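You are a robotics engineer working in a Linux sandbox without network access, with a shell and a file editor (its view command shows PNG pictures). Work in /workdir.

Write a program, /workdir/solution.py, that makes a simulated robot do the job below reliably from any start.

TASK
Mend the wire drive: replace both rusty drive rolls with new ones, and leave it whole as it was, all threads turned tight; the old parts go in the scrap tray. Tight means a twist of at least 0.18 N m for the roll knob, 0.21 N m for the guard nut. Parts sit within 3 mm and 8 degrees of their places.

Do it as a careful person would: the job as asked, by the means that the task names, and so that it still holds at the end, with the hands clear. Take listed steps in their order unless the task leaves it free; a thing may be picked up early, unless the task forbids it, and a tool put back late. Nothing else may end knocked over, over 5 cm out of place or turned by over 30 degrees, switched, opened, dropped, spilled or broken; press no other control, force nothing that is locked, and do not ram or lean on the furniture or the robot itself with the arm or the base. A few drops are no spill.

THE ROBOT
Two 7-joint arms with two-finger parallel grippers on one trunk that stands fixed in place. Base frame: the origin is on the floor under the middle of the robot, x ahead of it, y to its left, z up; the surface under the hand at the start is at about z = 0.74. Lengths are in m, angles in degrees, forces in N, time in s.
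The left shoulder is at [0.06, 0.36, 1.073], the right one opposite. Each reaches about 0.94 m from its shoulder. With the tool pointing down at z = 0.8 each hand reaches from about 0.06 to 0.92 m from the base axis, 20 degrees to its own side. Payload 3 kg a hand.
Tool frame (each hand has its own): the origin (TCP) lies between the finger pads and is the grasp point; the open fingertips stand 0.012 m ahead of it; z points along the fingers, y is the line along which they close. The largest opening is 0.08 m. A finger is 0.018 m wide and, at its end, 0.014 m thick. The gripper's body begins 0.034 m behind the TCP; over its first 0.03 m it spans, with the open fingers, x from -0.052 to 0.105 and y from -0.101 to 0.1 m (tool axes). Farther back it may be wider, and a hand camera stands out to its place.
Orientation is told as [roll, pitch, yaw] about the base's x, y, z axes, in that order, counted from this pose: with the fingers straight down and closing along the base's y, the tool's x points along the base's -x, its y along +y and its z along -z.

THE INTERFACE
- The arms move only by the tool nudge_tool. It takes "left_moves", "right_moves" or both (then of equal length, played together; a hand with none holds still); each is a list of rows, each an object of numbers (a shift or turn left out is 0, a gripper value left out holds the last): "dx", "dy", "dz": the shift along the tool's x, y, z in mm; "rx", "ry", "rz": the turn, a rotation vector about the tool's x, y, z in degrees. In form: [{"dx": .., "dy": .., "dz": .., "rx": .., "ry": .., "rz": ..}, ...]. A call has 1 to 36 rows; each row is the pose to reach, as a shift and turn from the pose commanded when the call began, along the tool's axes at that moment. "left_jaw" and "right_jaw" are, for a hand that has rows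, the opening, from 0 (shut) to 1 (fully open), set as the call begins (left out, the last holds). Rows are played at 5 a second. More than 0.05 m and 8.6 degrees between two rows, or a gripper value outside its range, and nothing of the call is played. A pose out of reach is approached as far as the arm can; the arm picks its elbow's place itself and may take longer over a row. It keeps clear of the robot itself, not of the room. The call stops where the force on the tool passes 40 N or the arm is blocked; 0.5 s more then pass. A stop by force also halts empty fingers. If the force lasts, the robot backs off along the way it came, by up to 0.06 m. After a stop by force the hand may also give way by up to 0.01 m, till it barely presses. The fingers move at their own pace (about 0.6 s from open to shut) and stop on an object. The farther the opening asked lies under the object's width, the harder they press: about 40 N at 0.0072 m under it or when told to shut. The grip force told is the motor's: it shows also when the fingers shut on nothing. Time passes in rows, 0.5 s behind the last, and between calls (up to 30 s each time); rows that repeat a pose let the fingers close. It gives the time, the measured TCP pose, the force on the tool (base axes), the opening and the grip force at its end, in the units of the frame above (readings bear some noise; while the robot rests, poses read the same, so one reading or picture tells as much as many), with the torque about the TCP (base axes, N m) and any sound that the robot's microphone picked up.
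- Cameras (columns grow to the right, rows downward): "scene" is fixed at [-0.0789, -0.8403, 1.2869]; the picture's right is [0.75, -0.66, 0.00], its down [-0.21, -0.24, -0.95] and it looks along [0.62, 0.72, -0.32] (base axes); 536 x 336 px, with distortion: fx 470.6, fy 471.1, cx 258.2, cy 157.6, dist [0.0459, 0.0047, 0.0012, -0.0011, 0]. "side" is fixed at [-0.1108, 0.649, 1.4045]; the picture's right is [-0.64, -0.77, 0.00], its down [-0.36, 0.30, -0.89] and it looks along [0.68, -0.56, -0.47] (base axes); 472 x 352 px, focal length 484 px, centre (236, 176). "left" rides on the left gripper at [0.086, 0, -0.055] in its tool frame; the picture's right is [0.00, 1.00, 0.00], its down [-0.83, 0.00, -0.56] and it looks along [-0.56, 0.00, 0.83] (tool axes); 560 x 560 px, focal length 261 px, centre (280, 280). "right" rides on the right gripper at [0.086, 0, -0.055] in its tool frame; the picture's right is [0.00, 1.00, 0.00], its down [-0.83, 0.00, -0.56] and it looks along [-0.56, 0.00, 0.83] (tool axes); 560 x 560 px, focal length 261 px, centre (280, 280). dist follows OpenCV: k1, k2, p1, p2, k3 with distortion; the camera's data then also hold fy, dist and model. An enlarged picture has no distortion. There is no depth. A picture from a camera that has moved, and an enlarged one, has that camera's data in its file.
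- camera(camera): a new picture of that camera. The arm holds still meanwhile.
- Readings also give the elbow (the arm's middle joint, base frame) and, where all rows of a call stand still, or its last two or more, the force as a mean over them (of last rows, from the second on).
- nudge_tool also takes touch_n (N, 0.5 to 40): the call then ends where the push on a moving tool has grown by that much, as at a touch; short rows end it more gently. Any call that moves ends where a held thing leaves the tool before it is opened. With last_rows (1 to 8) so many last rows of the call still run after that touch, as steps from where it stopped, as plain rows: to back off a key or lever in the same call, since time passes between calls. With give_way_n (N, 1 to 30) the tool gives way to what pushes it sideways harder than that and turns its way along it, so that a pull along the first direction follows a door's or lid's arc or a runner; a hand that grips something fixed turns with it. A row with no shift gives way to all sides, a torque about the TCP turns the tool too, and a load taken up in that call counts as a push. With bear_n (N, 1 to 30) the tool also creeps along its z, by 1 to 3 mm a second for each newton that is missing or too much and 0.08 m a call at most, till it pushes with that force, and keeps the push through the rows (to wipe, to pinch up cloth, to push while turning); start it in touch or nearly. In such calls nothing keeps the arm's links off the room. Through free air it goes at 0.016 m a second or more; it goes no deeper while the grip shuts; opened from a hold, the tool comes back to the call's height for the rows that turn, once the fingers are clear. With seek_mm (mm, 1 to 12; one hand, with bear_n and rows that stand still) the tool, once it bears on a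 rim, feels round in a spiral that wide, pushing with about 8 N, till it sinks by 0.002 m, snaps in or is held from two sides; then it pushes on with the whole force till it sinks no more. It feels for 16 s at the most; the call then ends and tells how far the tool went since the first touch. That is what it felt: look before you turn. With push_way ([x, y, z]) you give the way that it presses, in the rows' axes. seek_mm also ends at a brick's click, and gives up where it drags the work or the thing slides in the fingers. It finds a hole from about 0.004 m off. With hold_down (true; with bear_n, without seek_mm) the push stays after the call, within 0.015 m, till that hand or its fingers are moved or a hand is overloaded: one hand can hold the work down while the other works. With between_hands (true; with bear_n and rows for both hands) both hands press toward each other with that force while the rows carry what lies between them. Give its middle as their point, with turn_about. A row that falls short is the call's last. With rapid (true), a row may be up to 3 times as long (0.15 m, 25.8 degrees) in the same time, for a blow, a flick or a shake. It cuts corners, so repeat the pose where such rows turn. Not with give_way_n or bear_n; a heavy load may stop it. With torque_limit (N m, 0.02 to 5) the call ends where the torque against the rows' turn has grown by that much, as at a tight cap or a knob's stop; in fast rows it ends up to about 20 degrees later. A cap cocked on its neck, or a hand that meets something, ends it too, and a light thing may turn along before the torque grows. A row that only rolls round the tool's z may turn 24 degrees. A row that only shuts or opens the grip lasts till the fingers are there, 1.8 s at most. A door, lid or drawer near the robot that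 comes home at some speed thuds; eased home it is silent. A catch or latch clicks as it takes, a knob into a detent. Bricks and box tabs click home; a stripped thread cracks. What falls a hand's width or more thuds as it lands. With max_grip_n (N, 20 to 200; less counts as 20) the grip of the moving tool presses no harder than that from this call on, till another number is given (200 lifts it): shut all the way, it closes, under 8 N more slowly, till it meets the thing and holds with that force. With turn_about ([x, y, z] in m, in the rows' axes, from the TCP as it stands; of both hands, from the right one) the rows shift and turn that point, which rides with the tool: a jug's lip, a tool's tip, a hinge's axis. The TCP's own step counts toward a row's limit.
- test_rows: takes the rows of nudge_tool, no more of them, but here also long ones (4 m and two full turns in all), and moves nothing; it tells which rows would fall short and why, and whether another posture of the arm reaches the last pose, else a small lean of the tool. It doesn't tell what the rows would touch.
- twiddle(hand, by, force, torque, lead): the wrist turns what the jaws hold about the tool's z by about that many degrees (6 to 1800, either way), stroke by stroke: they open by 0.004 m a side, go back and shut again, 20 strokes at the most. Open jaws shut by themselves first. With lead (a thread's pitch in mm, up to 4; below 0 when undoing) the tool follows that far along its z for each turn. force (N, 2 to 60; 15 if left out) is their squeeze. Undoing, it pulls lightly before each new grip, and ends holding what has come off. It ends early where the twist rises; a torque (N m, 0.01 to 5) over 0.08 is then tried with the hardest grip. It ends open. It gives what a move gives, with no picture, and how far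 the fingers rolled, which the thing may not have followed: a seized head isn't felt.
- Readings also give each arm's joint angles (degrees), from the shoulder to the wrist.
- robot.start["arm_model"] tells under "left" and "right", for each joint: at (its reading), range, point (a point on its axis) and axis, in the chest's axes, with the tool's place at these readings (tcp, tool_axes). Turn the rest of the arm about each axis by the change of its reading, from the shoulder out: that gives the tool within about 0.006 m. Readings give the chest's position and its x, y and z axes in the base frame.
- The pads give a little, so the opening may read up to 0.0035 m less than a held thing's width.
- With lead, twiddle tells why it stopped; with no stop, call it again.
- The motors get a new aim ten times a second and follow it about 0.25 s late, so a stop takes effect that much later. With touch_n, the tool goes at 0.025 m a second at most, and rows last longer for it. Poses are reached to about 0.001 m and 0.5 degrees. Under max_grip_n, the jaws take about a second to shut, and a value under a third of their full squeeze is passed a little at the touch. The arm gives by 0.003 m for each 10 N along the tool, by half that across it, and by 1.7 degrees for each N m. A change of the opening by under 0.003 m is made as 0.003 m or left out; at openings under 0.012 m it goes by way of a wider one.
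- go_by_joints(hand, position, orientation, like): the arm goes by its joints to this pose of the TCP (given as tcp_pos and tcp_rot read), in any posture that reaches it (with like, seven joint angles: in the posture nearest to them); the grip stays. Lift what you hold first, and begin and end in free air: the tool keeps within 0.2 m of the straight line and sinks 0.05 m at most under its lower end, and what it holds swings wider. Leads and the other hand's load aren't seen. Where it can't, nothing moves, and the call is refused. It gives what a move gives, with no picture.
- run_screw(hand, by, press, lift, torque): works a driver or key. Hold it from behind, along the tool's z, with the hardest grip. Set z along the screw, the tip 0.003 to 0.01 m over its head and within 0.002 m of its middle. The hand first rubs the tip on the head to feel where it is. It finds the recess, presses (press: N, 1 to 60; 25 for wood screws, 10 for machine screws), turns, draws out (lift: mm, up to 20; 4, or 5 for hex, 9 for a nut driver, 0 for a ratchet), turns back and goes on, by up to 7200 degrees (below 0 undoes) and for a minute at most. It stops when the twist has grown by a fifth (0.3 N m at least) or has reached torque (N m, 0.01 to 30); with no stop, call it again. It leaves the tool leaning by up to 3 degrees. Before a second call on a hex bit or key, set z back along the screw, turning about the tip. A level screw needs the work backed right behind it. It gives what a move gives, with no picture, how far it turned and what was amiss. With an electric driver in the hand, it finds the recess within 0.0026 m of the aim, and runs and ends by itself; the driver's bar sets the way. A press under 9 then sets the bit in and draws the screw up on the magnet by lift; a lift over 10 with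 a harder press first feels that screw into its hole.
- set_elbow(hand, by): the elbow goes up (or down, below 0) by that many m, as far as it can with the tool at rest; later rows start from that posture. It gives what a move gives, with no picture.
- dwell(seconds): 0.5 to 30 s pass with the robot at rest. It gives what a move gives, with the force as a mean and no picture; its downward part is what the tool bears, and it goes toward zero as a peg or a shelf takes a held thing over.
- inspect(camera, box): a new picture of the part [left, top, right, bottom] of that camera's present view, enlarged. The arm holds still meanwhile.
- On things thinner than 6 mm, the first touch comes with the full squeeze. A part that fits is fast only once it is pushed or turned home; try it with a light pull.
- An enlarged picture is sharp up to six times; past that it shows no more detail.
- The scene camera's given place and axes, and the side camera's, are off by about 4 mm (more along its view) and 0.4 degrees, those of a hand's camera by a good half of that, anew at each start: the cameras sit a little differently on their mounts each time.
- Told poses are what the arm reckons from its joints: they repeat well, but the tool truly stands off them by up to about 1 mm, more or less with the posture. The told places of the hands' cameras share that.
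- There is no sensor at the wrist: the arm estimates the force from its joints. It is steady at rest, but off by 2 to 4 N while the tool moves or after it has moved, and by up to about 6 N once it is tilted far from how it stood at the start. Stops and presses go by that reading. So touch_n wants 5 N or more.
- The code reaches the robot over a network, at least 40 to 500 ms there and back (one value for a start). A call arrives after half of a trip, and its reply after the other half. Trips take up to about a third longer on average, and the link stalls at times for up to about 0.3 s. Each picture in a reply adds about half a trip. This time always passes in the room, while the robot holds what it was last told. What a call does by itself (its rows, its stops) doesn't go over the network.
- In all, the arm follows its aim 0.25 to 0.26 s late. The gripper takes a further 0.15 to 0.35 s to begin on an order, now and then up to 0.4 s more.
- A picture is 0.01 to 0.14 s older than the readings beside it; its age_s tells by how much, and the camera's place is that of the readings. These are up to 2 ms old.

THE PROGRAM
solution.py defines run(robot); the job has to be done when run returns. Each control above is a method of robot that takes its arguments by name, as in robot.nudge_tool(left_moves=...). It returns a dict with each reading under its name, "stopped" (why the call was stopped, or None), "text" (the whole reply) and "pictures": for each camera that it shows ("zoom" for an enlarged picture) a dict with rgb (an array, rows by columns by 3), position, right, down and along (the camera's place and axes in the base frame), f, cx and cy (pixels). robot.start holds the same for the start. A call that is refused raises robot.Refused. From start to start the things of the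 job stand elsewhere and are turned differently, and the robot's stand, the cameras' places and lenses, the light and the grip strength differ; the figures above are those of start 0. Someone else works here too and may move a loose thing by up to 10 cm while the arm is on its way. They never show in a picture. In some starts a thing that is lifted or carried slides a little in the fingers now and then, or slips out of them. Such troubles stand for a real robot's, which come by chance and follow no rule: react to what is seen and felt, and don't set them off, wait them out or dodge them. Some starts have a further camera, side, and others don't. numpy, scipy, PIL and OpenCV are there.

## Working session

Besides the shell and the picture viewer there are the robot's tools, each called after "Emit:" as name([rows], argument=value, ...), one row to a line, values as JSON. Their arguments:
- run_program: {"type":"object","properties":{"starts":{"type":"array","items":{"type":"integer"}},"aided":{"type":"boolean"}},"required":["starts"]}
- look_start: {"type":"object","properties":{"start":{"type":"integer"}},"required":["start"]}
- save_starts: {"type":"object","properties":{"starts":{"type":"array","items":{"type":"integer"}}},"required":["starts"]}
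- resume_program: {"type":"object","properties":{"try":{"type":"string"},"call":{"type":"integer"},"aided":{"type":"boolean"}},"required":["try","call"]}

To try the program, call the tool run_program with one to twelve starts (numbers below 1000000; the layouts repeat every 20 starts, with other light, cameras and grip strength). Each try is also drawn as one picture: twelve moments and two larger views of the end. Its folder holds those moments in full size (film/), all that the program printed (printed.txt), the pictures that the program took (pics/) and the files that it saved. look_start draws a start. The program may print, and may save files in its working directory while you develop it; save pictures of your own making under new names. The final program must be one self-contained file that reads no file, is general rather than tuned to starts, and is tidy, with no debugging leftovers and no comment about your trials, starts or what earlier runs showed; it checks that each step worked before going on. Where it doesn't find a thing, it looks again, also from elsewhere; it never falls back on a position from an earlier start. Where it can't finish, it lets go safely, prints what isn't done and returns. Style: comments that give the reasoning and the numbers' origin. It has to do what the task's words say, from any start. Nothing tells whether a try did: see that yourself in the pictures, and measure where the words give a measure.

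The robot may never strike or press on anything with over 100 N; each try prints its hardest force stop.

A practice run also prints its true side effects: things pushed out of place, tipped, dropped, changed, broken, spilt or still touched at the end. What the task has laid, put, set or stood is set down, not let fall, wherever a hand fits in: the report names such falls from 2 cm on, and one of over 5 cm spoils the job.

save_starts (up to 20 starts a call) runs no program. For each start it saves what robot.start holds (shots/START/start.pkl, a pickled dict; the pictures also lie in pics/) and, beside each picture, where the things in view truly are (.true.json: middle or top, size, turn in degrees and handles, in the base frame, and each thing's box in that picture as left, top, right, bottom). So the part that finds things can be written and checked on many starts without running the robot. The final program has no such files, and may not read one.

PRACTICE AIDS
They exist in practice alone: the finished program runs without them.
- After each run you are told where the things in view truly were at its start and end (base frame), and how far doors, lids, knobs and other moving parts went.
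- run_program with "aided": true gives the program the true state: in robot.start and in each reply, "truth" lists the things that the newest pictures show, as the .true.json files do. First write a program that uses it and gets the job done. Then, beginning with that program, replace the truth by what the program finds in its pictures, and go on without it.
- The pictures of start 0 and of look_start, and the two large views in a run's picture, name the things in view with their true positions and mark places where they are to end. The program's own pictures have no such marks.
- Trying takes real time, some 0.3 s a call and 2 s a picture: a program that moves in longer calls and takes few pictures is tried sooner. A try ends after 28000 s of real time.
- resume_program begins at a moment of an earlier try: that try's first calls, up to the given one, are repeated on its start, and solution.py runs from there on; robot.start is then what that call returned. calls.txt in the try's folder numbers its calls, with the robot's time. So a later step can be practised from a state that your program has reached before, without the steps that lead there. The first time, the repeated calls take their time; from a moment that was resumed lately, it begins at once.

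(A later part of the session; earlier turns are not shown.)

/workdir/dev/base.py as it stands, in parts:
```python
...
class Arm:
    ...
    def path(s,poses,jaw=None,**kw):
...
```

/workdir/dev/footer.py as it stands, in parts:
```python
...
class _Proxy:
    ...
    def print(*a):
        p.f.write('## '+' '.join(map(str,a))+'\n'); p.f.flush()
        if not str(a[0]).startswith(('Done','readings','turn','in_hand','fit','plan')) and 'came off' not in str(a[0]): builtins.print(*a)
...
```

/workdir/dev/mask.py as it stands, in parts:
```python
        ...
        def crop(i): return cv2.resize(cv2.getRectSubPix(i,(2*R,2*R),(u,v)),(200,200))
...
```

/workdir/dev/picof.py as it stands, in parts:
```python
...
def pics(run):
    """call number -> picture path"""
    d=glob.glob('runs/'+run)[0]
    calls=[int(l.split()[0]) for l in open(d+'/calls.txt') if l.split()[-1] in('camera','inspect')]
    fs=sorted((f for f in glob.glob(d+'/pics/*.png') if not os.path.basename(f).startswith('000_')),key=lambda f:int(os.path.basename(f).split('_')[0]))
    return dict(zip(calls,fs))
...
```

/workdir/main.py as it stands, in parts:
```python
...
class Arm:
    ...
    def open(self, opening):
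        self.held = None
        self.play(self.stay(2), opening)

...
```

```bash
cd /workdir && cp main.py solution.py && cmp solution.py runs/035_start101/solution.py && echo same && cat > dev/ends.py <<'EOF'
import sys,glob
from PIL import Image, ImageDraw
runs=sorted(glob.glob('runs/%s_start*'%sys.argv[1]))
W,H=400,300
m=Image.new('RGB',(W*4,H*((len(runs)+3)//4)))
for i,r in enumerate(runs):
    f=sorted(glob.glob(r+'/film/*'))
    f=[x for x in f if x.endswith(('png','jpg'))]
    if i==0: print(f)
    im=Image.open(f[11]).convert('RGB'); w,h=im.size
    im=im.crop((int(w*.35),int(h*.15),w,h)).resize((W,H),Image.LANCZOS)
    ImageDraw.Draw(im).text((4,4),r[5:],fill='yellow')
    m.paste(im,(W*(i%4),H*(i//4)))
m.save('v/ends_%s.png'%sys.argv[1])
EOF
python dev/ends.py 035
```

```text
same
['runs/035_start101/film/00_0s.png', 'runs/035_start101/film/01_40s.png', 'runs/035_start101/film/02_83s.png', 'runs/035_start101/film/03_120s.png', 'runs/035_start101/film/04_171s.png', 'runs/035_start101/film/05_243s.png', 'runs/035_start101/film/06_379s.png', 'runs/035_start101/film/07_522s.png', 'runs/035_start101/film/08_645s.png', 'runs/035_start101/film/09_759s.png', 'runs/035_start101/film/10_940s.png', 'runs/035_start101/film/11_1068s.png']
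```

View /workdir/v/ends_035.png

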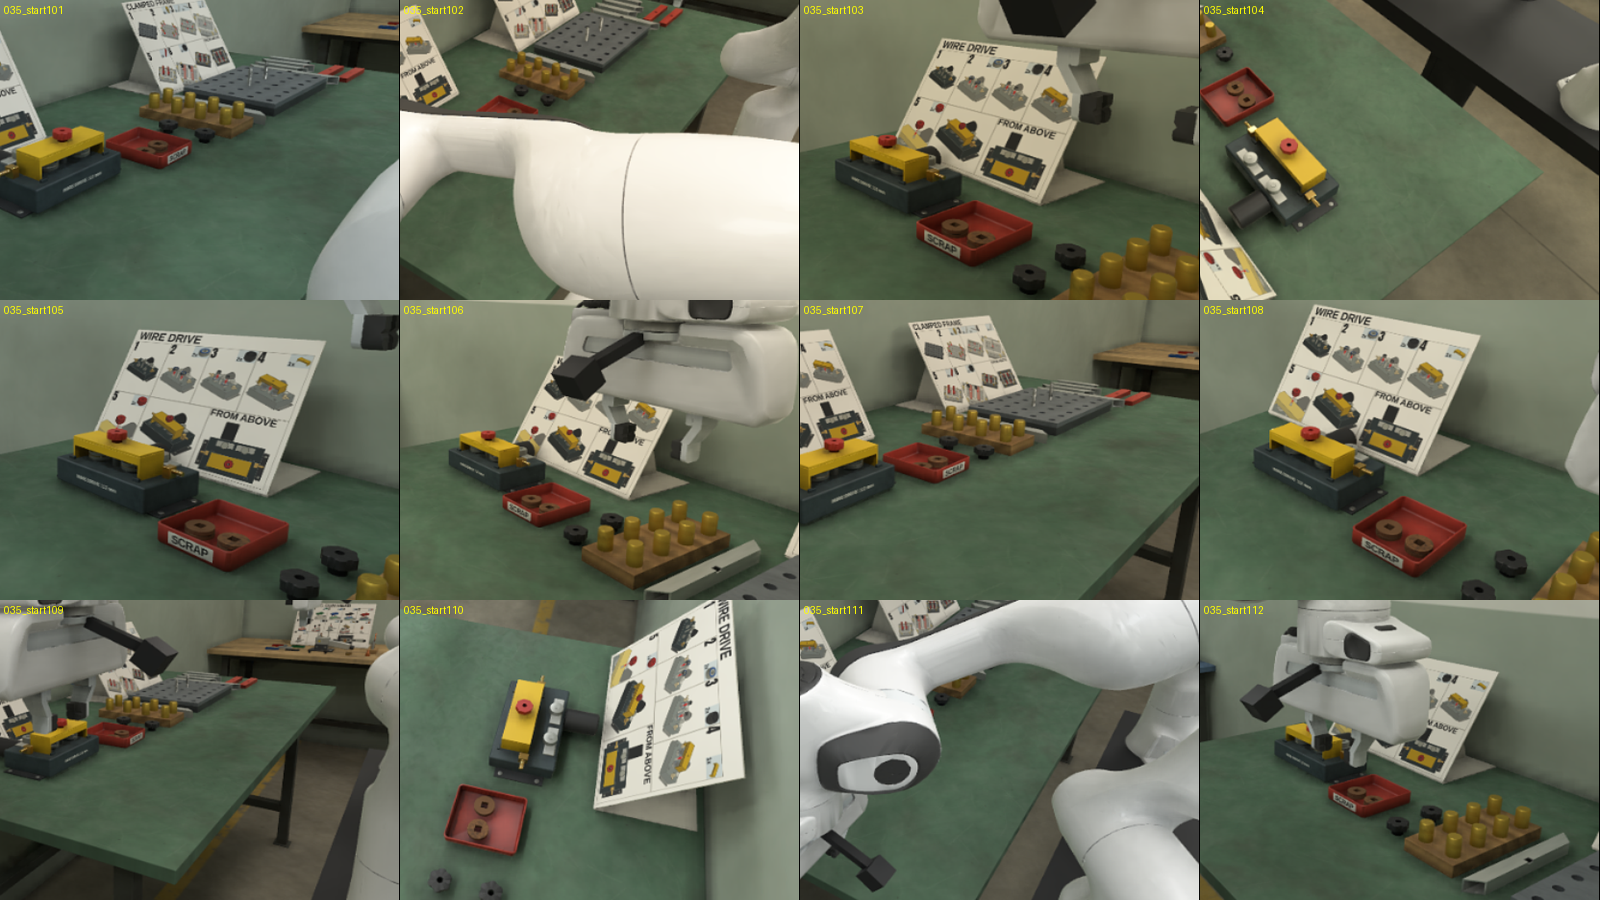

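Emit:
run_program(starts=[213,214,215,216,217,218,219,220,333,454,577,699])

```text
start 213: the program ran to its end; ended at 962 s after 534 calls; force stops 0; side effects: none; picture: runs/038_start213/film.png
truly, at the start (base frame, m): new drive roll middle [0.701, 0.138, 0.747], turned -50.0 degrees; new drive roll middle [0.623, 0.067, 0.747], turned 82.0 degrees; roll guard middle [0.716, -0.105, 0.812], turned -90.0 degrees; guard nut middle [0.716, -0.105, 0.844], turned -90.0 degrees; rusty drive roll middle [0.716, -0.066, 0.803], turned -90.0 degrees; rusty drive roll middle [0.716, -0.144, 0.803], turned -90.0 degrees; scrap tray top [0.696, -0.33, 0.744], turned -90.0 degrees; scrap tray middle [0.696, -0.33, 0.755], turned -90.0 degrees; star knob middle [0.646, -0.463, 0.753], turned -90.0 degrees; star knob middle [0.736, -0.463, 0.753], turned -90.0 degrees; stop pin middle [0.638, -0.536, 0.775], turned -90.0 degrees; stop pin middle [0.7, -0.536, 0.775], turned -90.0 degrees; stop pin middle [0.762, -0.536, 0.775], turned -90.0 degrees; stop pin middle [0.638, -0.594, 0.775], turned -90.0 degrees; stop pin middle [0.7, -0.594, 0.775], turned -90.0 degrees; stop pin middle [0.824, -0.536, 0.775], turned -90.0 degrees
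truly, at the end (base frame, m): new drive roll middle [0.716, -0.066, 0.803], turned 89.0 degrees; new drive roll middle [0.716, -0.144, 0.803], turned 89.0 degrees; roll guard middle [0.716, -0.106, 0.812], turned -90.0 degrees; guard nut middle [0.716, -0.105, 0.844], turned -49.0 degrees; rusty drive roll middle [0.686, -0.355, 0.751], turned -90.0 degrees; rusty drive roll middle [0.685, -0.303, 0.751], turned -89.0 degrees; scrap tray top [0.696, -0.33, 0.744], turned -90.0 degrees; stop pin middle [0.638, -0.594, 0.775], turned -90.0 degrees; stop pin middle [0.638, -0.536, 0.775], turned -90.0 degrees; star knob middle [0.646, -0.463, 0.753], turned -90.0 degrees; stop pin middle [0.7, -0.594, 0.775], turned -90.0 degrees; stop pin middle [0.7, -0.536, 0.775], turned -90.0 degrees
Done: find the parts
The guard nut came off the post after 6.2 turns.
Done: take off the guard nut
Done: take off the guard
The roll knob came off the left shaft after 6.3 turns.
Done: take off the left knob
Done: scrap the left rusty roll
The roll knob came off the right shaft after 6.3 turns.
Done: take off the right knob
Done: scrap the right rusty roll
Done: fit the right new roll
Done: fit the left new roll
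The roll knob on the left shaft is tight: 0.43 N m.
Done: screw on the left knob
The roll knob on the right shaft is tight: 0.41 N m.
Done: screw on the right knob
Done: put back the guard
The guard nut on the post is tight: 0.47 N m.
Done: screw on the guard nut
Done: check the scrap tray

start 214: the program ran to its end; ended at 1137 s after 514 calls; force stops 0; side effects: none; picture: runs/038_start214/film.png
truly, at the start (base frame, m): new drive roll middle [0.712, 0.2, 0.747], turned -143.0 degrees; new drive roll middle [0.544, 0.084, 0.747], turned -3.0 degrees; roll guard middle [0.666, -0.005, 0.812], turned -90.0 degrees; guard nut middle [0.666, -0.005, 0.844], turned -90.0 degrees; rusty drive roll middle [0.666, 0.034, 0.803], turned -90.0 degrees; rusty drive roll middle [0.666, -0.044, 0.803], turned -90.0 degrees; scrap tray top [0.646, -0.23, 0.744], turned -90.0 degrees; scrap tray middle [0.646, -0.23, 0.755], turned -90.0 degrees; star knob middle [0.596, -0.363, 0.753], turned -90.0 degrees; stop pin middle [0.588, -0.436, 0.775], turned -90.0 degrees; star knob middle [0.686, -0.363, 0.753], turned -90.0 degrees
truly, at the end (base frame, m): new drive roll middle [0.666, 0.034, 0.803], turned 180.0 degrees; new drive roll middle [0.666, -0.044, 0.803], turned -90.0 degrees; roll guard middle [0.666, -0.004, 0.812], turned -90.0 degrees; guard nut middle [0.666, -0.005, 0.844], turned -49.0 degrees; rusty drive roll middle [0.634, -0.254, 0.751], turned -90.0 degrees; rusty drive roll middle [0.635, -0.202, 0.751], turned -90.0 degrees; scrap tray top [0.646, -0.23, 0.744], turned -90.0 degrees; stop pin middle [0.588, -0.494, 0.775], turned -90.0 degrees; stop pin middle [0.588, -0.436, 0.775], turned -90.0 degrees;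 stop pin middle [0.65, -0.494, 0.775], turned -90.0 degrees; stop pin middle [0.65, -0.436, 0.775], turned -90.0 degrees; star knob middle [0.596, -0.363, 0.753], turned -90.0 degrees
Done: find the parts
The guard nut came off the post after 6.2 turns.
Done: take off the guard nut
Done: take off the guard
The roll knob came off the left shaft after 6.3 turns.
Done: take off the left knob
Done: scrap the left rusty roll
The roll knob came off the right shaft after 6.3 turns.
Done: take off the right knob
Done: scrap the right rusty roll
Done: fit the right new roll
Done: fit the left new roll
The roll knob on the left shaft is tight: 0.39 N m.
Done: screw on the left knob
The roll knob on the right shaft is tight: 0.39 N m.
Done: screw on the right knob
Done: put back the guard
The guard nut on the post is tight: 0.48 N m.
Done: screw on the guard nut
Done: check the scrap tray

start 215: the program ran to its end; ended at 1249 s after 641 calls; force stops 0; side effects: none; picture: runs/038_start215/film.png
truly, at the start (base frame, m): new drive roll middle [0.609, 0.141, 0.747], turned -108.0 degrees; new drive roll middle [0.775, 0.081, 0.747], turned -85.0 degrees; roll guard middle [0.666, -0.105, 0.812], turned -90.0 degrees; guard nut middle [0.666, -0.105, 0.844], turned -90.0 degrees; rusty drive roll middle [0.666, -0.066, 0.803], turned -90.0 degrees; rusty drive roll middle [0.666, -0.144, 0.803], turned -90.0 degrees; scrap tray top [0.532, -0.017, 0.744], turned 46.0 degrees; star knob middle [0.596, -0.463, 0.753], turned -90.0 degrees; scrap tray middle [0.532, -0.017, 0.755], turned 46.0 degrees; stop pin middle [0.588, -0.536, 0.775], turned -90.0 degrees; star knob middle [0.686, -0.463, 0.753], turned -90.0 degrees; stop pin middle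 [0.65, -0.536, 0.775], turned -90.0 degrees; stop pin middle [0.712, -0.536, 0.775], turned -90.0 degrees; stop pin middle [0.588, -0.594, 0.775], turned -90.0 degrees; stop pin middle [0.65, -0.594, 0.775], turned -90.0 degrees
truly, at the end (base frame, m): new drive roll middle [0.666, -0.144, 0.803], turned -90.0 degrees; new drive roll middle [0.666, -0.066, 0.803], turned -178.0 degrees; roll guard middle [0.667, -0.105, 0.812], turned -90.0 degrees; guard nut middle [0.666, -0.105, 0.844], turned -51.0 degrees; rusty drive roll middle [0.512, -0.015, 0.751], turned -176.0 degrees; rusty drive roll middle [0.556, -0.038, 0.751], turned -25.0 degrees; scrap tray top [0.532, -0.017, 0.744], turned 46.0 degrees; stop pin middle [0.588, -0.594, 0.775], turned -90.0 degrees; stop pin middle [0.588, -0.536, 0.775], turned -90.0 degrees; star knob middle [0.596, -0.463, 0.753], turned -90.0 degrees; stop pin middle [0.65, -0.594, 0.775], turned -90.0 degrees; stop pin middle [0.65, -0.536, 0.775], turned -90.0 degrees
Done: find the parts
The guard nut came off the post after 6.2 turns.
Done: take off the guard nut
Done: take off the guard
The roll knob came off the left shaft after 6.3 turns.
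Done: take off the left knob
Trying again, for the rusty roll slipped out of the right hand.
Trying again, for the rusty roll slipped out of the right hand.
Done: scrap the left rusty roll
The roll knob came off the right shaft after 6.3 turns.
Done: take off the right knob
Trying again, for the rusty roll slipped out of the right hand.
Done: scrap the right rusty roll
Done: fit the right new roll
Trying again, for the new roll slipped out of the left hand.
Done: fit the left new roll
The roll knob on the left shaft is tight: 0.38 N m.
Done: screw on the left knob
The roll knob on the right shaft is tight: 0.39 N m.
Done: screw on the right knob
Trying again, for the guard slipped out of the right hand.
Done: put back the guard
The guard nut on the post is tight: 0.44 N m.
Done: screw on the guard nut
Done: check the scrap tray

start 216: the program ran to its end; ended at 1004 s after 518 calls; force stops 0; side effects: none; picture: runs/038_start216/film.png
truly, at the start (base frame, m): new drive roll middle [0.736, 0.132, 0.747], turned 66.0 degrees; new drive roll middle [0.638, 0.06, 0.747], turned 71.0 degrees; roll guard middle [0.766, -0.105, 0.812], turned -90.0 degrees; guard nut middle [0.766, -0.105, 0.844], turned -90.0 degrees; rusty drive roll middle [0.766, -0.066, 0.803], turned -90.0 degrees; rusty drive roll middle [0.766, -0.144, 0.803], turned -90.0 degrees; scrap tray top [0.746, -0.33, 0.744], turned -90.0 degrees
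truly, at the end (base frame, m): new drive roll middle [0.766, -0.066, 0.803], turned 90.0 degrees; new drive roll middle [0.766, -0.144, 0.803], turned 0.0 degrees; roll guard middle [0.766, -0.105, 0.812], turned -89.0 degrees; guard nut middle [0.766, -0.105, 0.844], turned -48.0 degrees; rusty drive roll middle [0.735, -0.355, 0.751], turned -90.0 degrees; rusty drive roll middle [0.735, -0.303, 0.751], turned -90.0 degrees; scrap tray top [0.746, -0.33, 0.744], turned -90.0 degrees; stop pin middle [0.688, -0.594, 0.775], turned -90.0 degrees; stop pin middle [0.688, -0.536, 0.775], turned -90.0 degrees
Done: find the parts
The guard nut came off the post after 6.2 turns.
Done: take off the guard nut
Done: take off the guard
The roll knob came off the left shaft after 6.3 turns.
Done: take off the left knob
Done: scrap the left rusty roll
The roll knob came off the right shaft after 6.3 turns.
Done: take off the right knob
Done: scrap the right rusty roll
Done: fit the right new roll
Done: fit the left new roll
The roll knob on the left shaft is tight: 0.41 N m.
Done: screw on the left knob
The roll knob on the right shaft is tight: 0.43 N m.
Done: screw on the right knob
Done: put back the guard
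The guard nut on the post is tight: 0.48 N m.
Done: screw on the guard nut
Done: check the scrap tray

start 217: the program ran to its end; ended at 927 s after 507 calls; force stops 0; side effects: none; picture: runs/038_start217/film.png
truly, at the start (base frame, m): new drive roll middle [0.586, -0.087, 0.747], turned 123.0 degrees; new drive roll middle [0.623, 0.048, 0.747], turned 26.0 degrees; roll guard middle [0.716, -0.055, 0.812], turned -90.0 degrees; guard nut middle [0.716, -0.055, 0.844], turned -90.0 degrees; rusty drive roll middle [0.716, -0.016, 0.803], turned -90.0 degrees; rusty drive roll middle [0.716, -0.094, 0.803], turned -90.0 degrees; scrap tray top [0.696, -0.28, 0.744], turned -90.0 degrees; star knob middle [0.646, -0.413, 0.753], turned -90.0 degrees; stop pin middle [0.638, -0.486, 0.775], turned -90.0 degrees; scrap tray middle [0.696, -0.28, 0.755], turned -90.0 degrees; stop pin middle [0.7, -0.486, 0.775], turned -90.0 degrees; star knob middle [0.736, -0.413, 0.753], turned -90.0 degrees; stop pin middle [0.638, -0.544, 0.775], turned -90.0 degrees; stop pin middle [0.762, -0.486, 0.775], turned -90.0 degrees; stop pin middle [0.7, -0.544, 0.775], turned -90.0 degrees; stop pin middle [0.762, -0.544, 0.775], turned -90.0 degrees
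truly, at the end (base frame, m): new drive roll middle [0.716, -0.094, 0.803], turned 180.0 degrees; new drive roll middle [0.716, -0.016, 0.803], turned 90.0 degrees; roll guard middle [0.716, -0.055, 0.812], turned -90.0 degrees; guard nut middle [0.716, -0.055, 0.844], turned -49.0 degrees; rusty drive roll middle [0.685, -0.306, 0.751], turned -90.0 degrees; rusty drive roll middle [0.686, -0.253, 0.751], turned -90.0 degrees; scrap tray top [0.696, -0.28, 0.744], turned -90.0 degrees; stop pin middle [0.638, -0.544, 0.775], turned -90.0 degrees; stop pin middle [0.638, -0.486, 0.775], turned -90.0 degrees; stop pin middle [0.7, -0.544, 0.775], turned -90.0 degrees
Done: find the parts
The guard nut came off the post after 6.2 turns.
Done: take off the guard nut
Done: take off the guard
The roll knob came off the left shaft after 6.3 turns.
Done: take off the left knob
Done: scrap the left rusty roll
The roll knob came off the right shaft after 6.3 turns.
Done: take off the right knob
Done: scrap the right rusty roll
Done: fit the right new roll
Done: fit the left new roll
The roll knob on the left shaft is tight: 0.38 N m.
Done: screw on the left knob
The roll knob on the right shaft is tight: 0.33 N m.
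Done: screw on the right knob
Done: put back the guard
The guard nut on the post is tight: 0.45 N m.
Done: screw on the guard nut
Done: check the scrap tray

start 218: the program ran to its end; ended at 930 s after 477 calls; force stops 0; side effects: none; picture: runs/038_start218/film.png
truly, at the start (base frame, m): new drive roll middle [0.538, 0.087, 0.747], turned 64.0 degrees; new drive roll middle [0.666, 0.343, 0.747], turned 37.0 degrees; roll guard middle [0.666, 0.095, 0.812], turned -90.0 degrees; guard nut middle [0.666, 0.095, 0.844], turned -90.0 degrees; rusty drive roll middle [0.666, 0.134, 0.803], turned -90.0 degrees; rusty drive roll middle [0.666, 0.056, 0.803], turned -90.0 degrees; scrap tray top [0.646, -0.13, 0.744], turned -90.0 degrees; star knob middle [0.596, -0.263, 0.753], turned -90.0 degrees; scrap tray middle [0.646, -0.13, 0.755], turned -90.0 degrees; stop pin middle [0.588, -0.336, 0.775], turned -90.0 degrees; stop pin middle [0.65, -0.336, 0.775], turned -90.0 degrees; star knob middle [0.686, -0.263, 0.753], turned -90.0 degrees; stop pin middle [0.712, -0.336, 0.775], turned -90.0 degrees; stop pin middle [0.588, -0.394, 0.775], turned -90.0 degrees; stop pin middle [0.65, -0.394, 0.775], turned -90.0 degrees; stop pin middle [0.774, -0.336, 0.775], turned -90.0 degrees
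truly, at the end (base frame, m): new drive roll middle [0.666, 0.056, 0.803], turned 1.0 degrees; new drive roll middle [0.666, 0.134, 0.803], turned 1.0 degrees; roll guard middle [0.666, 0.096, 0.812], turned -90.0 degrees; guard nut middle [0.666, 0.095, 0.844], turned -50.0 degrees; rusty drive roll middle [0.637, -0.155, 0.751], turned -91.0 degrees; rusty drive roll middle [0.637, -0.103, 0.751], turned -90.0 degrees; scrap tray top [0.646, -0.13, 0.744], turned -90.0 degrees; stop pin middle [0.588, -0.394, 0.775], turned -90.0 degrees; stop pin middle [0.588, -0.336, 0.775], turned -90.0 degrees; stop pin middle [0.65, -0.394, 0.775], turned -90.0 degrees
Done: find the parts
The guard nut came off the post after 6.2 turns.
Done: take off the guard nut
Done: take off the guard
The roll knob came off the left shaft after 6.3 turns.
Done: take off the left knob
Done: scrap the left rusty roll
The roll knob came off the right shaft after 6.3 turns.
Done: take off the right knob
Done: scrap the right rusty roll
Done: fit the right new roll
Done: fit the left new roll
The roll knob on the left shaft is tight: 0.42 N m.
Done: screw on the left knob
The roll knob on the right shaft is tight: 0.50 N m.
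Done: screw on the right knob
Done: put back the guard
The guard nut on the post is tight: 0.43 N m.
Done: screw on the guard nut
Done: check the scrap tray

start 219: the program ran to its end; ended at 1150 s after 536 calls; force stops 0; side effects: none; picture: runs/038_start219/film.png
truly, at the start (base frame, m): new drive roll middle [0.534, 0.172, 0.747], turned 120.0 degrees; new drive roll middle [0.678, 0.162, 0.747], turned 99.0 degrees; roll guard middle [0.666, -0.005, 0.812], turned -90.0 degrees; guard nut middle [0.666, -0.005, 0.844], turned -90.0 degrees; rusty drive roll middle [0.666, 0.034, 0.803], turned -90.0 degrees; rusty drive roll middle [0.666, -0.044, 0.803], turned -90.0 degrees; scrap tray top [0.646, -0.23, 0.744], turned -90.0 degrees; scrap tray middle [0.646, -0.23, 0.755], turned -90.0 degrees; star knob middle [0.596, -0.363, 0.753], turned -90.0 degrees; stop pin middle [0.588, -0.436, 0.775], turned -90.0 degrees; star knob middle [0.686, -0.363, 0.753], turned -90.0 degrees; stop pin middle [0.65, -0.436, 0.775], turned -90.0 degrees; stop pin middle [0.712, -0.436, 0.775], turned -90.0 degrees; stop pin middle [0.588, -0.494, 0.775], turned -90.0 degrees; stop pin middle [0.65, -0.494, 0.775], turned -90.0 degrees; stop pin middle [0.774, -0.436, 0.775], turned -90.0 degrees
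truly, at the end (base frame, m): new drive roll middle [0.666, 0.034, 0.803], turned 89.0 degrees; new drive roll middle [0.666, -0.044, 0.803], turned 89.0 degrees; roll guard middle [0.666, -0.005, 0.812], turned -90.0 degrees; guard nut middle [0.666, -0.005, 0.844], turned -50.0 degrees; rusty drive roll middle [0.636, -0.257, 0.751], turned -86.0 degrees; rusty drive roll middle [0.635, -0.203, 0.751], turned -89.0 degrees; scrap tray top [0.646, -0.23, 0.744], turned -90.0 degrees; stop pin middle [0.588, -0.494, 0.775], turned -90.0 degrees; stop pin middle [0.588, -0.436, 0.775], turned -90.0 degrees; stop pin middle [0.65, -0.494, 0.775], turned -90.0 degrees; stop pin middle [0.65, -0.436, 0.775], turned -90.0 degrees; star knob middle [0.596, -0.363, 0.753], turned -90.0 degrees
Done: find the parts
The guard nut came off the post after 6.2 turns.
Done: take off the guard nut
Done: take off the guard
The roll knob came off the left shaft after 6.3 turns.
Done: take off the left knob
Done: scrap the left rusty roll
The roll knob came off the right shaft after 6.3 turns.
Done: take off the right knob
Done: scrap the right rusty roll
Done: fit the right new roll
Done: fit the left new roll
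The roll knob on the left shaft is tight: 0.43 N m.
Done: screw on the left knob
The roll knob on the right shaft is tight: 0.47 N m.
Done: screw on the right knob
Done: put back the guard
The guard nut on the post is tight: 0.47 N m.
Done: screw on the guard nut
Done: check the scrap tray

start 220: the program ran to its end; ended at 998 s after 535 calls; force stops 0; side effects: none; picture: runs/038_start220/film.png
truly, at the start (base frame, m): new drive roll middle [0.664, 0.159, 0.747], turned -159.0 degrees; new drive roll middle [0.504, 0.092, 0.747], turned 149.0 degrees; roll guard middle [0.716, -0.005, 0.812], turned -90.0 degrees; guard nut middle [0.716, -0.005, 0.844], turned -90.0 degrees; rusty drive roll middle [0.716, 0.034, 0.803], turned -90.0 degrees; rusty drive roll middle [0.716, -0.044, 0.803], turned -90.0 degrees; scrap tray top [0.696, -0.23, 0.744], turned -90.0 degrees; star knob middle [0.646, -0.363, 0.753], turned -90.0 degrees; stop pin middle [0.638, -0.436, 0.775], turned -90.0 degrees; scrap tray middle [0.696, -0.23, 0.755], turned -90.0 degrees; stop pin middle [0.7, -0.436, 0.775], turned -90.0 degrees; stop pin middle [0.638, -0.494, 0.775], turned -90.0 degrees; star knob middle [0.736, -0.363, 0.753], turned -90.0 degrees; stop pin middle [0.7, -0.494, 0.775], turned -90.0 degrees; stop pin middle [0.762, -0.436, 0.775], turned -90.0 degrees; stop pin middle [0.762, -0.494, 0.775], turned -90.0 degrees
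truly, at the end (base frame, m): new drive roll middle [0.716, 0.034, 0.803], turned 180.0 degrees; new drive roll middle [0.716, -0.043, 0.803], turned -180.0 degrees; roll guard middle [0.717, -0.004, 0.812], turned -90.0 degrees; guard nut middle [0.716, -0.005, 0.844], turned -46.0 degrees; rusty drive roll middle [0.686, -0.255, 0.751], turned -90.0 degrees; rusty drive roll middle [0.686, -0.203, 0.751], turned -90.0 degrees; scrap tray top [0.696, -0.23, 0.744], turned -90.0 degrees; stop pin middle [0.638, -0.494, 0.775], turned -90.0 degrees; stop pin middle [0.638, -0.436, 0.775], turned -90.0 degrees
Done: find the parts
The guard nut came off the post after 6.2 turns.
Done: take off the guard nut
Done: take off the guard
The roll knob came off the left shaft after 6.3 turns.
Done: take off the left knob
Done: scrap the left rusty roll
The roll knob came off the right shaft after 6.3 turns.
Done: take off the right knob
Done: scrap the right rusty roll
Done: fit the right new roll
Done: fit the left new roll
The roll knob on the left shaft is tight: 0.45 N m.
Done: screw on the left knob
The roll knob on the right shaft is tight: 0.33 N m.
Done: screw on the right knob
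Done: put back the guard
The guard nut on the post is tight: 0.47 N m.
Done: screw on the guard nut
Done: check the scrap tray

start 333: the program ran to its end; ended at 1018 s after 538 calls; force stops 0; side effects: none; picture: runs/038_start333/film.png
truly, at the start (base frame, m): new drive roll middle [0.701, 0.139, 0.747], turned -50.0 degrees; new drive roll middle [0.623, 0.067, 0.747], turned 82.0 degrees; roll guard middle [0.716, -0.105, 0.812], turned -90.0 degrees; guard nut middle [0.716, -0.105, 0.844], turned -90.0 degrees; rusty drive roll middle [0.716, -0.066, 0.803], turned -90.0 degrees; rusty drive roll middle [0.716, -0.144, 0.803], turned -90.0 degrees; scrap tray top [0.696, -0.33, 0.744], turned -90.0 degrees; scrap tray middle [0.696, -0.33, 0.755], turned -90.0 degrees; star knob middle [0.646, -0.463, 0.753], turned -90.0 degrees; stop pin middle [0.638, -0.536, 0.775], turned -90.0 degrees; star knob middle [0.736, -0.463, 0.753], turned -90.0 degrees; stop pin middle [0.7, -0.536, 0.775], turned -90.0 degrees; stop pin middle [0.762, -0.536, 0.775], turned -90.0 degrees; stop pin middle [0.638, -0.594, 0.775], turned -90.0 degrees; stop pin middle [0.7, -0.594, 0.775], turned -90.0 degrees
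truly, at the end (base frame, m): new drive roll middle [0.716, -0.066, 0.803], turned -91.0 degrees; new drive roll middle [0.716, -0.144, 0.803], turned 89.0 degrees; roll guard middle [0.715, -0.105, 0.812], turned -90.0 degrees; guard nut middle [0.716, -0.105, 0.844], turned -42.0 degrees; rusty drive roll middle [0.686, -0.355, 0.751], turned -89.0 degrees; rusty drive roll middle [0.684, -0.302, 0.751], turned -89.0 degrees; scrap tray top [0.696, -0.33, 0.744], turned -90.0 degrees; stop pin middle [0.638, -0.594, 0.775], turned -90.0 degrees; stop pin middle [0.638, -0.536, 0.775], turned -90.0 degrees; star knob middle [0.646, -0.463, 0.753], turned -90.0 degrees; stop pin middle [0.7, -0.594, 0.775], turned -90.0 degrees; stop pin middle [0.7, -0.536, 0.775], turned -90.0 degrees
Done: find the parts
The guard nut came off the post after 6.2 turns.
Done: take off the guard nut
Done: take off the guard
The roll knob came off the left shaft after 6.3 turns.
Done: take off the left knob
Done: scrap the left rusty roll
The roll knob came off the right shaft after 6.3 turns.
Done: take off the right knob
Done: scrap the right rusty roll
Done: fit the right new roll
Done: fit the left new roll
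The roll knob on the left shaft is tight: 0.39 N m.
Done: screw on the left knob
The roll knob on the right shaft is tight: 0.40 N m.
Done: screw on the right knob
Trying again, for the guard slipped out of the right hand.
Done: put back the guard
The guard nut on the post is tight: 0.49 N m.
Done: screw on the guard nut
Done: check the scrap tray

start 454: the program ran to its end; ended at 1158 s after 551 calls; force stops 0; side effects: none; picture: runs/038_start454/film.png
truly, at the start (base frame, m): new drive roll middle [0.712, 0.2, 0.747], turned -143.0 degrees; new drive roll middle [0.544, 0.084, 0.747], turned -3.0 degrees; roll guard middle [0.666, -0.005, 0.812], turned -90.0 degrees; guard nut middle [0.666, -0.005, 0.844], turned -90.0 degrees; rusty drive roll middle [0.666, 0.034, 0.803], turned -90.0 degrees; rusty drive roll middle [0.666, -0.044, 0.803], turned -90.0 degrees; scrap tray top [0.646, -0.23, 0.744], turned -90.0 degrees; star knob middle [0.596, -0.363, 0.753], turned -90.0 degrees; stop pin middle [0.588, -0.436, 0.775], turned -90.0 degrees; stop pin middle [0.65, -0.436, 0.775], turned -90.0 degrees; scrap tray middle [0.646, -0.23, 0.755], turned -90.0 degrees; star knob middle [0.686, -0.363, 0.753], turned -90.0 degrees; stop pin middle [0.588, -0.494, 0.775], turned -90.0 degrees; stop pin middle [0.712, -0.436, 0.775], turned -90.0 degrees; stop pin middle [0.65, -0.494, 0.775], turned -90.0 degrees; stop pin middle [0.712, -0.494, 0.775], turned -90.0 degrees
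truly, at the end (base frame, m): new drive roll middle [0.666, 0.034, 0.803], turned -180.0 degrees; new drive roll middle [0.666, -0.044, 0.803], turned -91.0 degrees; roll guard middle [0.665, -0.006, 0.812], turned -90.0 degrees; roll knob middle [0.666, 0.034, 0.818], turned -2.0 degrees; guard nut middle [0.666, -0.005, 0.844], turned -90.0 degrees; rusty drive roll middle [0.636, -0.255, 0.751], turned -90.0 degrees; rusty drive roll middle [0.636, -0.203, 0.751], turned -61.0 degrees; scrap tray top [0.646, -0.23, 0.744], turned -90.0 degrees; stop pin middle [0.588, -0.494, 0.775], turned -90.0 degrees; stop pin middle [0.588, -0.436, 0.775], turned -90.0 degrees; stop pin middle [0.65, -0.494, 0.775], turned -90.0 degrees; stop pin middle [0.65, -0.436, 0.775], turned -90.0 degrees; star knob middle [0.596, -0.363, 0.753], turned -90.0 degrees
Done: find the parts
The guard nut came off the post after 6.2 turns.
Done: take off the guard nut
Done: take off the guard
The roll knob came off the left shaft after 6.3 turns.
Done: take off the left knob
Done: scrap the left rusty roll
The roll knob came off the right shaft after 6.3 turns.
Done: take off the right knob
Trying again, for the rusty roll slipped out of the right hand.
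Done: scrap the right rusty roll
Done: fit the right new roll
Done: fit the left new roll
The roll knob on the left shaft is tight: 0.39 N m.
Done: screw on the left knob
The roll knob on the right shaft is tight: 0.39 N m.
Done: screw on the right knob
Done: put back the guard
The guard nut on the post is tight: 0.43 N m.
Done: screw on the guard nut
Done: check the scrap tray

start 577: the program ran to its end; ended at 1360 s after 661 calls; force stops 0; side effects: none; picture: runs/038_start577/film.png
truly, at the start (base frame, m): new drive roll middle [0.586, -0.087, 0.747], turned 123.0 degrees; new drive roll middle [0.623, 0.048, 0.747], turned 26.0 degrees; roll guard middle [0.716, -0.055, 0.812], turned -90.0 degrees; guard nut middle [0.716, -0.055, 0.844], turned -90.0 degrees; rusty drive roll middle [0.716, -0.016, 0.803], turned -90.0 degrees; rusty drive roll middle [0.716, -0.094, 0.803], turned -90.0 degrees; scrap tray top [0.696, -0.28, 0.744], turned -90.0 degrees; stop pin middle [0.638, -0.486, 0.775], turned -90.0 degrees; star knob middle [0.646, -0.413, 0.753], turned -90.0 degrees; stop pin middle [0.7, -0.486, 0.775], turned -90.0 degrees; stop pin middle [0.638, -0.544, 0.775], turned -90.0 degrees; scrap tray middle [0.696, -0.28, 0.755], turned -90.0 degrees; star knob middle [0.736, -0.413, 0.753], turned -90.0 degrees; stop pin middle [0.7, -0.544, 0.775], turned -90.0 degrees; stop pin middle [0.762, -0.486, 0.775], turned -90.0 degrees; stop pin middle [0.762, -0.544, 0.775], turned -90.0 degrees
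truly, at the end (base frame, m): new drive roll middle [0.716, -0.094, 0.803], turned -1.0 degrees; new drive roll middle [0.716, -0.016, 0.803], turned 90.0 degrees; roll guard middle [0.717, -0.055, 0.812], turned -90.0 degrees; guard nut middle [0.716, -0.055, 0.844], turned -56.0 degrees; rusty drive roll middle [0.686, -0.304, 0.751], turned -90.0 degrees; rusty drive roll middle [0.687, -0.252, 0.751], turned -86.0 degrees; scrap tray top [0.696, -0.28, 0.744], turned -90.0 degrees; stop pin middle [0.638, -0.544, 0.775], turned -90.0 degrees; stop pin middle [0.638, -0.486, 0.775], turned -90.0 degrees; stop pin middle [0.7, -0.544, 0.775], turned -90.0 degrees
Done: find the parts
The guard nut came off the post after 6.2 turns.
Done: take off the guard nut
Done: take off the guard
The roll knob came off the left shaft after 6.3 turns.
Done: take off the left knob
Done: scrap the left rusty roll
The roll knob came off the right shaft after 6.0 turns.
Done: take off the right knob
Done: scrap the right rusty roll
Done: fit the right new roll
Done: fit the left new roll
The roll knob on the left shaft is tight: 0.44 N m.
Done: screw on the left knob
The roll knob on the right shaft is tight: 0.41 N m.
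Done: screw on the right knob
Trying again, for the guard slipped out of the right hand.
Done: put back the guard
The guard nut on the post is tight: 0.54 N m.
Done: screw on the guard nut
Done: check the scrap tray

start 699: the program ran to its end; ended at 1029 s after 545 calls; force stops 0; side effects: none; picture: runs/038_start699/film.png
truly, at the start (base frame, m): new drive roll middle [0.534, 0.172, 0.747], turned 120.0 degrees; new drive roll middle [0.678, 0.162, 0.747], turned 99.0 degrees; roll guard middle [0.666, -0.005, 0.812], turned -90.0 degrees; guard nut middle [0.666, -0.005, 0.844], turned -90.0 degrees; rusty drive roll middle [0.666, 0.034, 0.803], turned -90.0 degrees; rusty drive roll middle [0.666, -0.044, 0.803], turned -90.0 degrees; scrap tray top [0.646, -0.23, 0.744], turned -90.0 degrees; scrap tray middle [0.646, -0.23, 0.755], turned -90.0 degrees; star knob middle [0.596, -0.363, 0.753], turned -90.0 degrees; stop pin middle [0.588, -0.436, 0.775], turned -90.0 degrees; star knob middle [0.686, -0.363, 0.753], turned -90.0 degrees; stop pin middle [0.65, -0.436, 0.775], turned -90.0 degrees; stop pin middle [0.588, -0.494, 0.775], turned -90.0 degrees; stop pin middle [0.712, -0.436, 0.775], turned -90.0 degrees; stop pin middle [0.65, -0.494, 0.775], turned -90.0 degrees
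truly, at the end (base frame, m): new drive roll middle [0.666, 0.034, 0.803], turned 90.0 degrees; new drive roll middle [0.666, -0.043, 0.803], turned 180.0 degrees; roll guard middle [0.666, -0.004, 0.812], turned -90.0 degrees; guard nut middle [0.666, -0.005, 0.844], turned -44.0 degrees; rusty drive roll middle [0.636, -0.254, 0.751], turned -90.0 degrees; rusty drive roll middle [0.636, -0.202, 0.751], turned -90.0 degrees; scrap tray top [0.646, -0.23, 0.744], turned -90.0 degrees; stop pin middle [0.588, -0.494, 0.775], turned -90.0 degrees; stop pin middle [0.588, -0.436, 0.775], turned -90.0 degrees; stop pin middle [0.65, -0.494, 0.775], turned -90.0 degrees; stop pin middle [0.65, -0.436, 0.775], turned -90.0 degrees; star knob middle [0.596, -0.363, 0.753], turned -90.0 degrees
Done: find the parts
The guard nut came off the post after 6.2 turns.
Done: take off the guard nut
Done: take off the guard
The roll knob came off the left shaft after 6.3 turns.
Done: take off the left knob
Done: scrap the left rusty roll
The roll knob came off the right shaft after 6.3 turns.
Done: take off the right knob
Done: scrap the right rusty roll
Done: fit the right new roll
Done: fit the left new roll
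The roll knob on the left shaft is tight: 0.39 N m.
Done: screw on the left knob
The roll knob on the right shaft is tight: 0.45 N m.
Done: screw on the right knob
Done: put back the guard
The guard nut on the post is tight: 0.54 N m.
Done: screw on the guard nut
Done: check the scrap tray
```

```bash
cd /workdir && for s in 333 577 215; do echo == $s; ls runs/038_start$s/pics | grep -v json | tail -42 | tr '\n' ' '; echo; done; sed -n '425,470p' runs/038_start333/calls.txt | tr '\n' ';'
```

```text
== 333
000_left.png 000_right.png 000_scene.png 000_side.png 003_left.png 004_right.png 009_zoom.png 013_zoom.png 015_zoom.png 018_zoom.png 020_zoom.png 021_zoom.png 023_zoom.png 098_zoom.png 169_right.png 178_right.png 180_zoom.png 247_right.png 255_right.png 259_zoom.png 270_zoom.png 281_zoom.png 287_zoom.png 291_zoom.png 293_zoom.png 295_zoom.png 314_zoom.png 326_zoom.png 337_zoom.png 347_zoom.png 426_zoom.png 435_zoom.png 495_zoom.png 507_zoom.png 509_zoom.png 511_zoom.png 513_zoom.png 516_zoom.png 527_zoom.png 537_zoom.png 546_zoom.png 593_right.png 
== 577
300_zoom.png 312_zoom.png 322_zoom.png 334_zoom.png 342_zoom.png 352_zoom.png 440_zoom.png 450_zoom.png 528_zoom.png 531_zoom.png 533_zoom.png 535_zoom.png 537_zoom.png 554_zoom.png 556_zoom.png 558_zoom.png 560_zoom.png 572_zoom.png 574_zoom.png 576_zoom.png 578_zoom.png 580_zoom.png 582_zoom.png 584_zoom.png 586_zoom.png 603_zoom.png 605_zoom.png 607_zoom.png 609_zoom.png 627_zoom.png 629_zoom.png 631_zoom.png 633_zoom.png 636_zoom.png 647_zoom.png 658_zoom.png 667_zoom.png 714_right.png 716_zoom.png 718_zoom.png 720_zoom.png 722_zoom.png 
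== 215
232_zoom.png 240_right.png 249_right.png 251_zoom.png 317_zoom.png 319_zoom.png 321_zoom.png 323_zoom.png 340_zoom.png 342_zoom.png 345_zoom.png 347_zoom.png 350_zoom.png 358_right.png 367_right.png 370_zoom.png 381_zoom.png 393_zoom.png 398_zoom.png 402_zoom.png 404_zoom.png 407_zoom.png 418_zoom.png 420_zoom.png 422_zoom.png 424_zoom.png 428_zoom.png 440_zoom.png 451_zoom.png 461_zoom.png 522_zoom.png 531_zoom.png 598_zoom.png 610_zoom.png 612_zoom.png 614_zoom.png 616_zoom.png 619_zoom.png 630_zoom.png 639_zoom.png 649_zoom.png 699_right.png 
425 810.1 s nudge_tool;426 812.9 s nudge_tool;427 815.1 s nudge_tool;428 816.9 s nudge_tool;429 817.6 s nudge_tool;430 819.0 s nudge_tool;431 819.9 s nudge_tool;432 820.7 s nudge_tool;433 821.5 s nudge_tool;434 822.3 s nudge_tool;435 823.5 s nudge_tool;436 824.7 s nudge_tool;437 826.7 s nudge_tool;438 828.8 s nudge_tool;439 829.8 s nudge_tool;440 829.9 s inspect;441 831.1 s nudge_tool;442 832.6 s nudge_tool;443 833.5 s nudge_tool;444 835.0 s nudge_tool;445 838.0 s nudge_tool;446 839.9 s nudge_tool;447 841.3 s nudge_tool;448 843.0 s nudge_tool;449 844.0 s nudge_tool;450 847.2 s nudge_tool;451 847.3 s inspect;452 850.3 s nudge_tool;453 850.5 s inspect;454 853.5 s nudge_tool;455 853.6 s inspect;456 856.6 s nudge_tool;457 856.8 s inspect;458 863.3 s nudge_tool;459 864.4 s nudge_tool;460 864.5 s inspect;461 865.6 s nudge_tool;462 866.6 s nudge_tool;463 867.6 s nudge_tool;464 868.8 s nudge_tool;465 871.8 s nudge_tool;466 873.7 s nudge_tool;467 874.9 s nudge_tool;468 876.3 s nudge_tool;469 878.5 s nudge_tool;470 879.7 s nudge_tool;
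```

View /workdir/runs/038_start577/film.png

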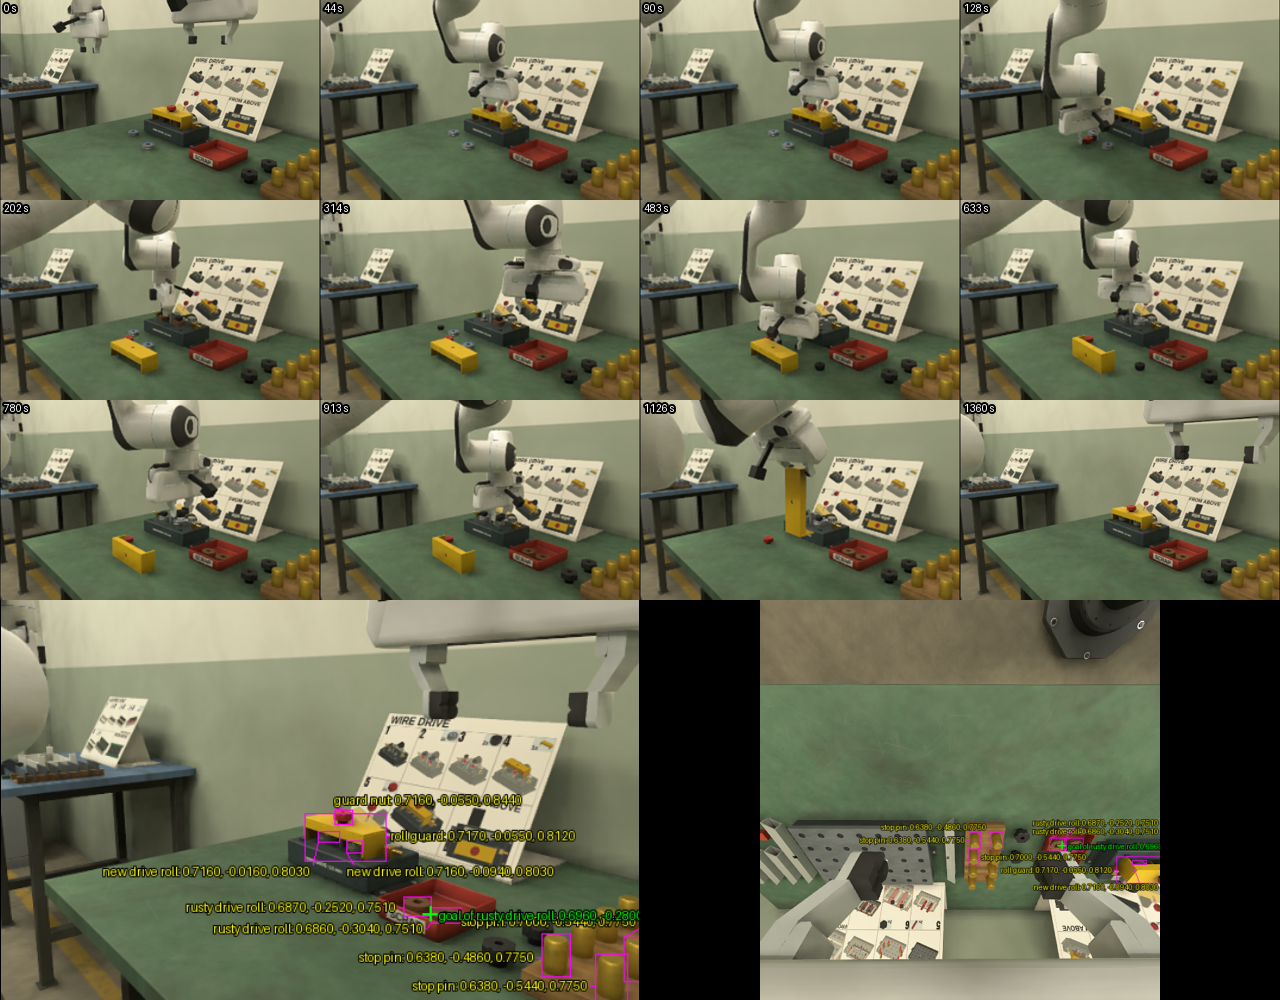

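```bash
cd /workdir && awk '$2>440 && $2<640' runs/038_start577/calls.txt | awk '{printf "%s:%s%s ", $1, $2, ($4=="nudge_tool"?"":"("$4")")}'; echo; ls runs/038_start577/pics | grep -v json | tr '\n' ' ' | cut -c1-700; cat dev/picof.py; ls runs/038_start577/film
```

```text
206:440.3 207:443.1 208:444.6 209:446.2 210:448.9 211:449.1(camera) 212:451.6 213:453.2 214:457.6 215:459.1 216:460.7 217:462.2 218:463.6 219:463.8(camera) 220:467.4 221:468.8 222:469.0(inspect) 223:470.6 224:472.2 225:473.6 226:474.9 227:479.1 228:480.8 229:482.6 230:483.9 231:485.4 232:485.6(inspect) 233:487.1 234:490.1 235:490.4(inspect) 236:493.4 237:493.7(inspect) 238:497.0 239:497.2(inspect) 240:500.5 241:500.8(inspect) 242:503.0 243:503.3(inspect) 244:506.4 245:506.6(inspect) 246:509.9 247:510.2(inspect) 248:513.5 249:513.7(inspect) 250:519.4 251:522.3 252:523.7 253:523.9(inspect) 254:525.5 255:526.7 256:528.1 257:529.4 258:533.6 259:535.8 260:537.2 261:538.7 262:542.7 263:544.0 264:544.3(inspect) 265:545.8 266:546.8 267:547.7 268:551.3 269:552.7 270:554.0 271:555.5 272:558.0 273:559.4 274:559.6(inspect) 275:561.3 276:562.4 277:563.9 278:565.2 279:569.4 280:571.4 281:572.8 282:574.3 283:576.9 284:578.2 285:578.5(inspect) 286:580.0 287:583.5 288:585.0 289:586.4 290:587.8 291:589.8 292:591.1 293:591.4(inspect) 294:592.7 295:594.1 296:598.3 297:599.8 298:601.2 299:602.7 300:605.4 301:606.7 302:607.0(inspect) 303:608.5 304:609.4 305:610.4 306:612.3 307:619.3 308:621.9 309:623.0 310:625.5 311:627.8 312:630.6 313:633.3 314:636.1 315:638.5 
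000_left.png 000_right.png 000_scene.png 000_side.png 003_left.png 004_right.png 010_zoom.png 014_zoom.png 016_zoom.png 019_zoom.png 021_zoom.png 022_zoom.png 025_zoom.png 100_zoom.png 171_right.png 180_right.png 182_zoom.png 184_zoom.png 187_zoom.png 189_zoom.png 191_zoom.png 255_right.png 264_right.png 267_zoom.png 278_zoom.png 281_zoom.png 283_zoom.png 285_zoom.png 287_zoom.png 289_zoom.png 291_zoom.png 294_zoom.png 296_zoom.png 300_zoom.png 312_zoom.png 322_zoom.png 334_zoom.png 342_zoom.png 352_zoom.png 440_zoom.png 450_zoom.png 528_zoom.png 531_zoom.png 533_zoom.png 535_zoom.png 537_zoom.png 554_zoom.png 556_zoom.png 558_zoom.png 560_zoom.png 572_zoom.png 574_zoom.png 576_zoom.png 578_
import sys,glob,re,os
def pics(run):
    """call number -> picture path"""
    d=glob.glob('runs/'+run)[0]
    calls=[int(l.split()[0]) for l in open(d+'/calls.txt') if l.split()[-1] in('camera','inspect')]
    fs=sorted((f for f in glob.glob(d+'/pics/*.png') if not os.path.basename(f).startswith('000_')),key=lambda f:int(os.path.basename(f).split('_')[0]))
    return dict(zip(calls,fs))
if __name__=='__main__':
    p=pics(sys.argv[1]); print(' '.join(p[int(n)] for n in sys.argv[2:]))
00_0s.png
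01_44s.png
02_90s.png
03_128s.png
04_202s.png
05_314s.png
06_483s.png
07_633s.png
08_780s.png
09_913s.png
10_1126s.png
11_1360s.png
```

```bash
cd /workdir && python - <<'EOF'
import sys; sys.path.insert(0,'dev')
from picof import pics
from PIL import Image, ImageDraw
p=pics('038_start577')
ns=[222,232,235,237,239,241,243,245,247,249,253,264,274,285,293]
W=300
m=Image.new('RGB',(W*5,W*3))
for i,n in enumerate(ns):
    im=Image.open(p[n]).convert('RGB').resize((W,W)); ImageDraw.Draw(im).text((4,4),str(n),fill='white'); m.paste(im,(W*(i%5),W*(i//5)))
m.save('v/m577.png')
EOF
```

```text
(no output)
```

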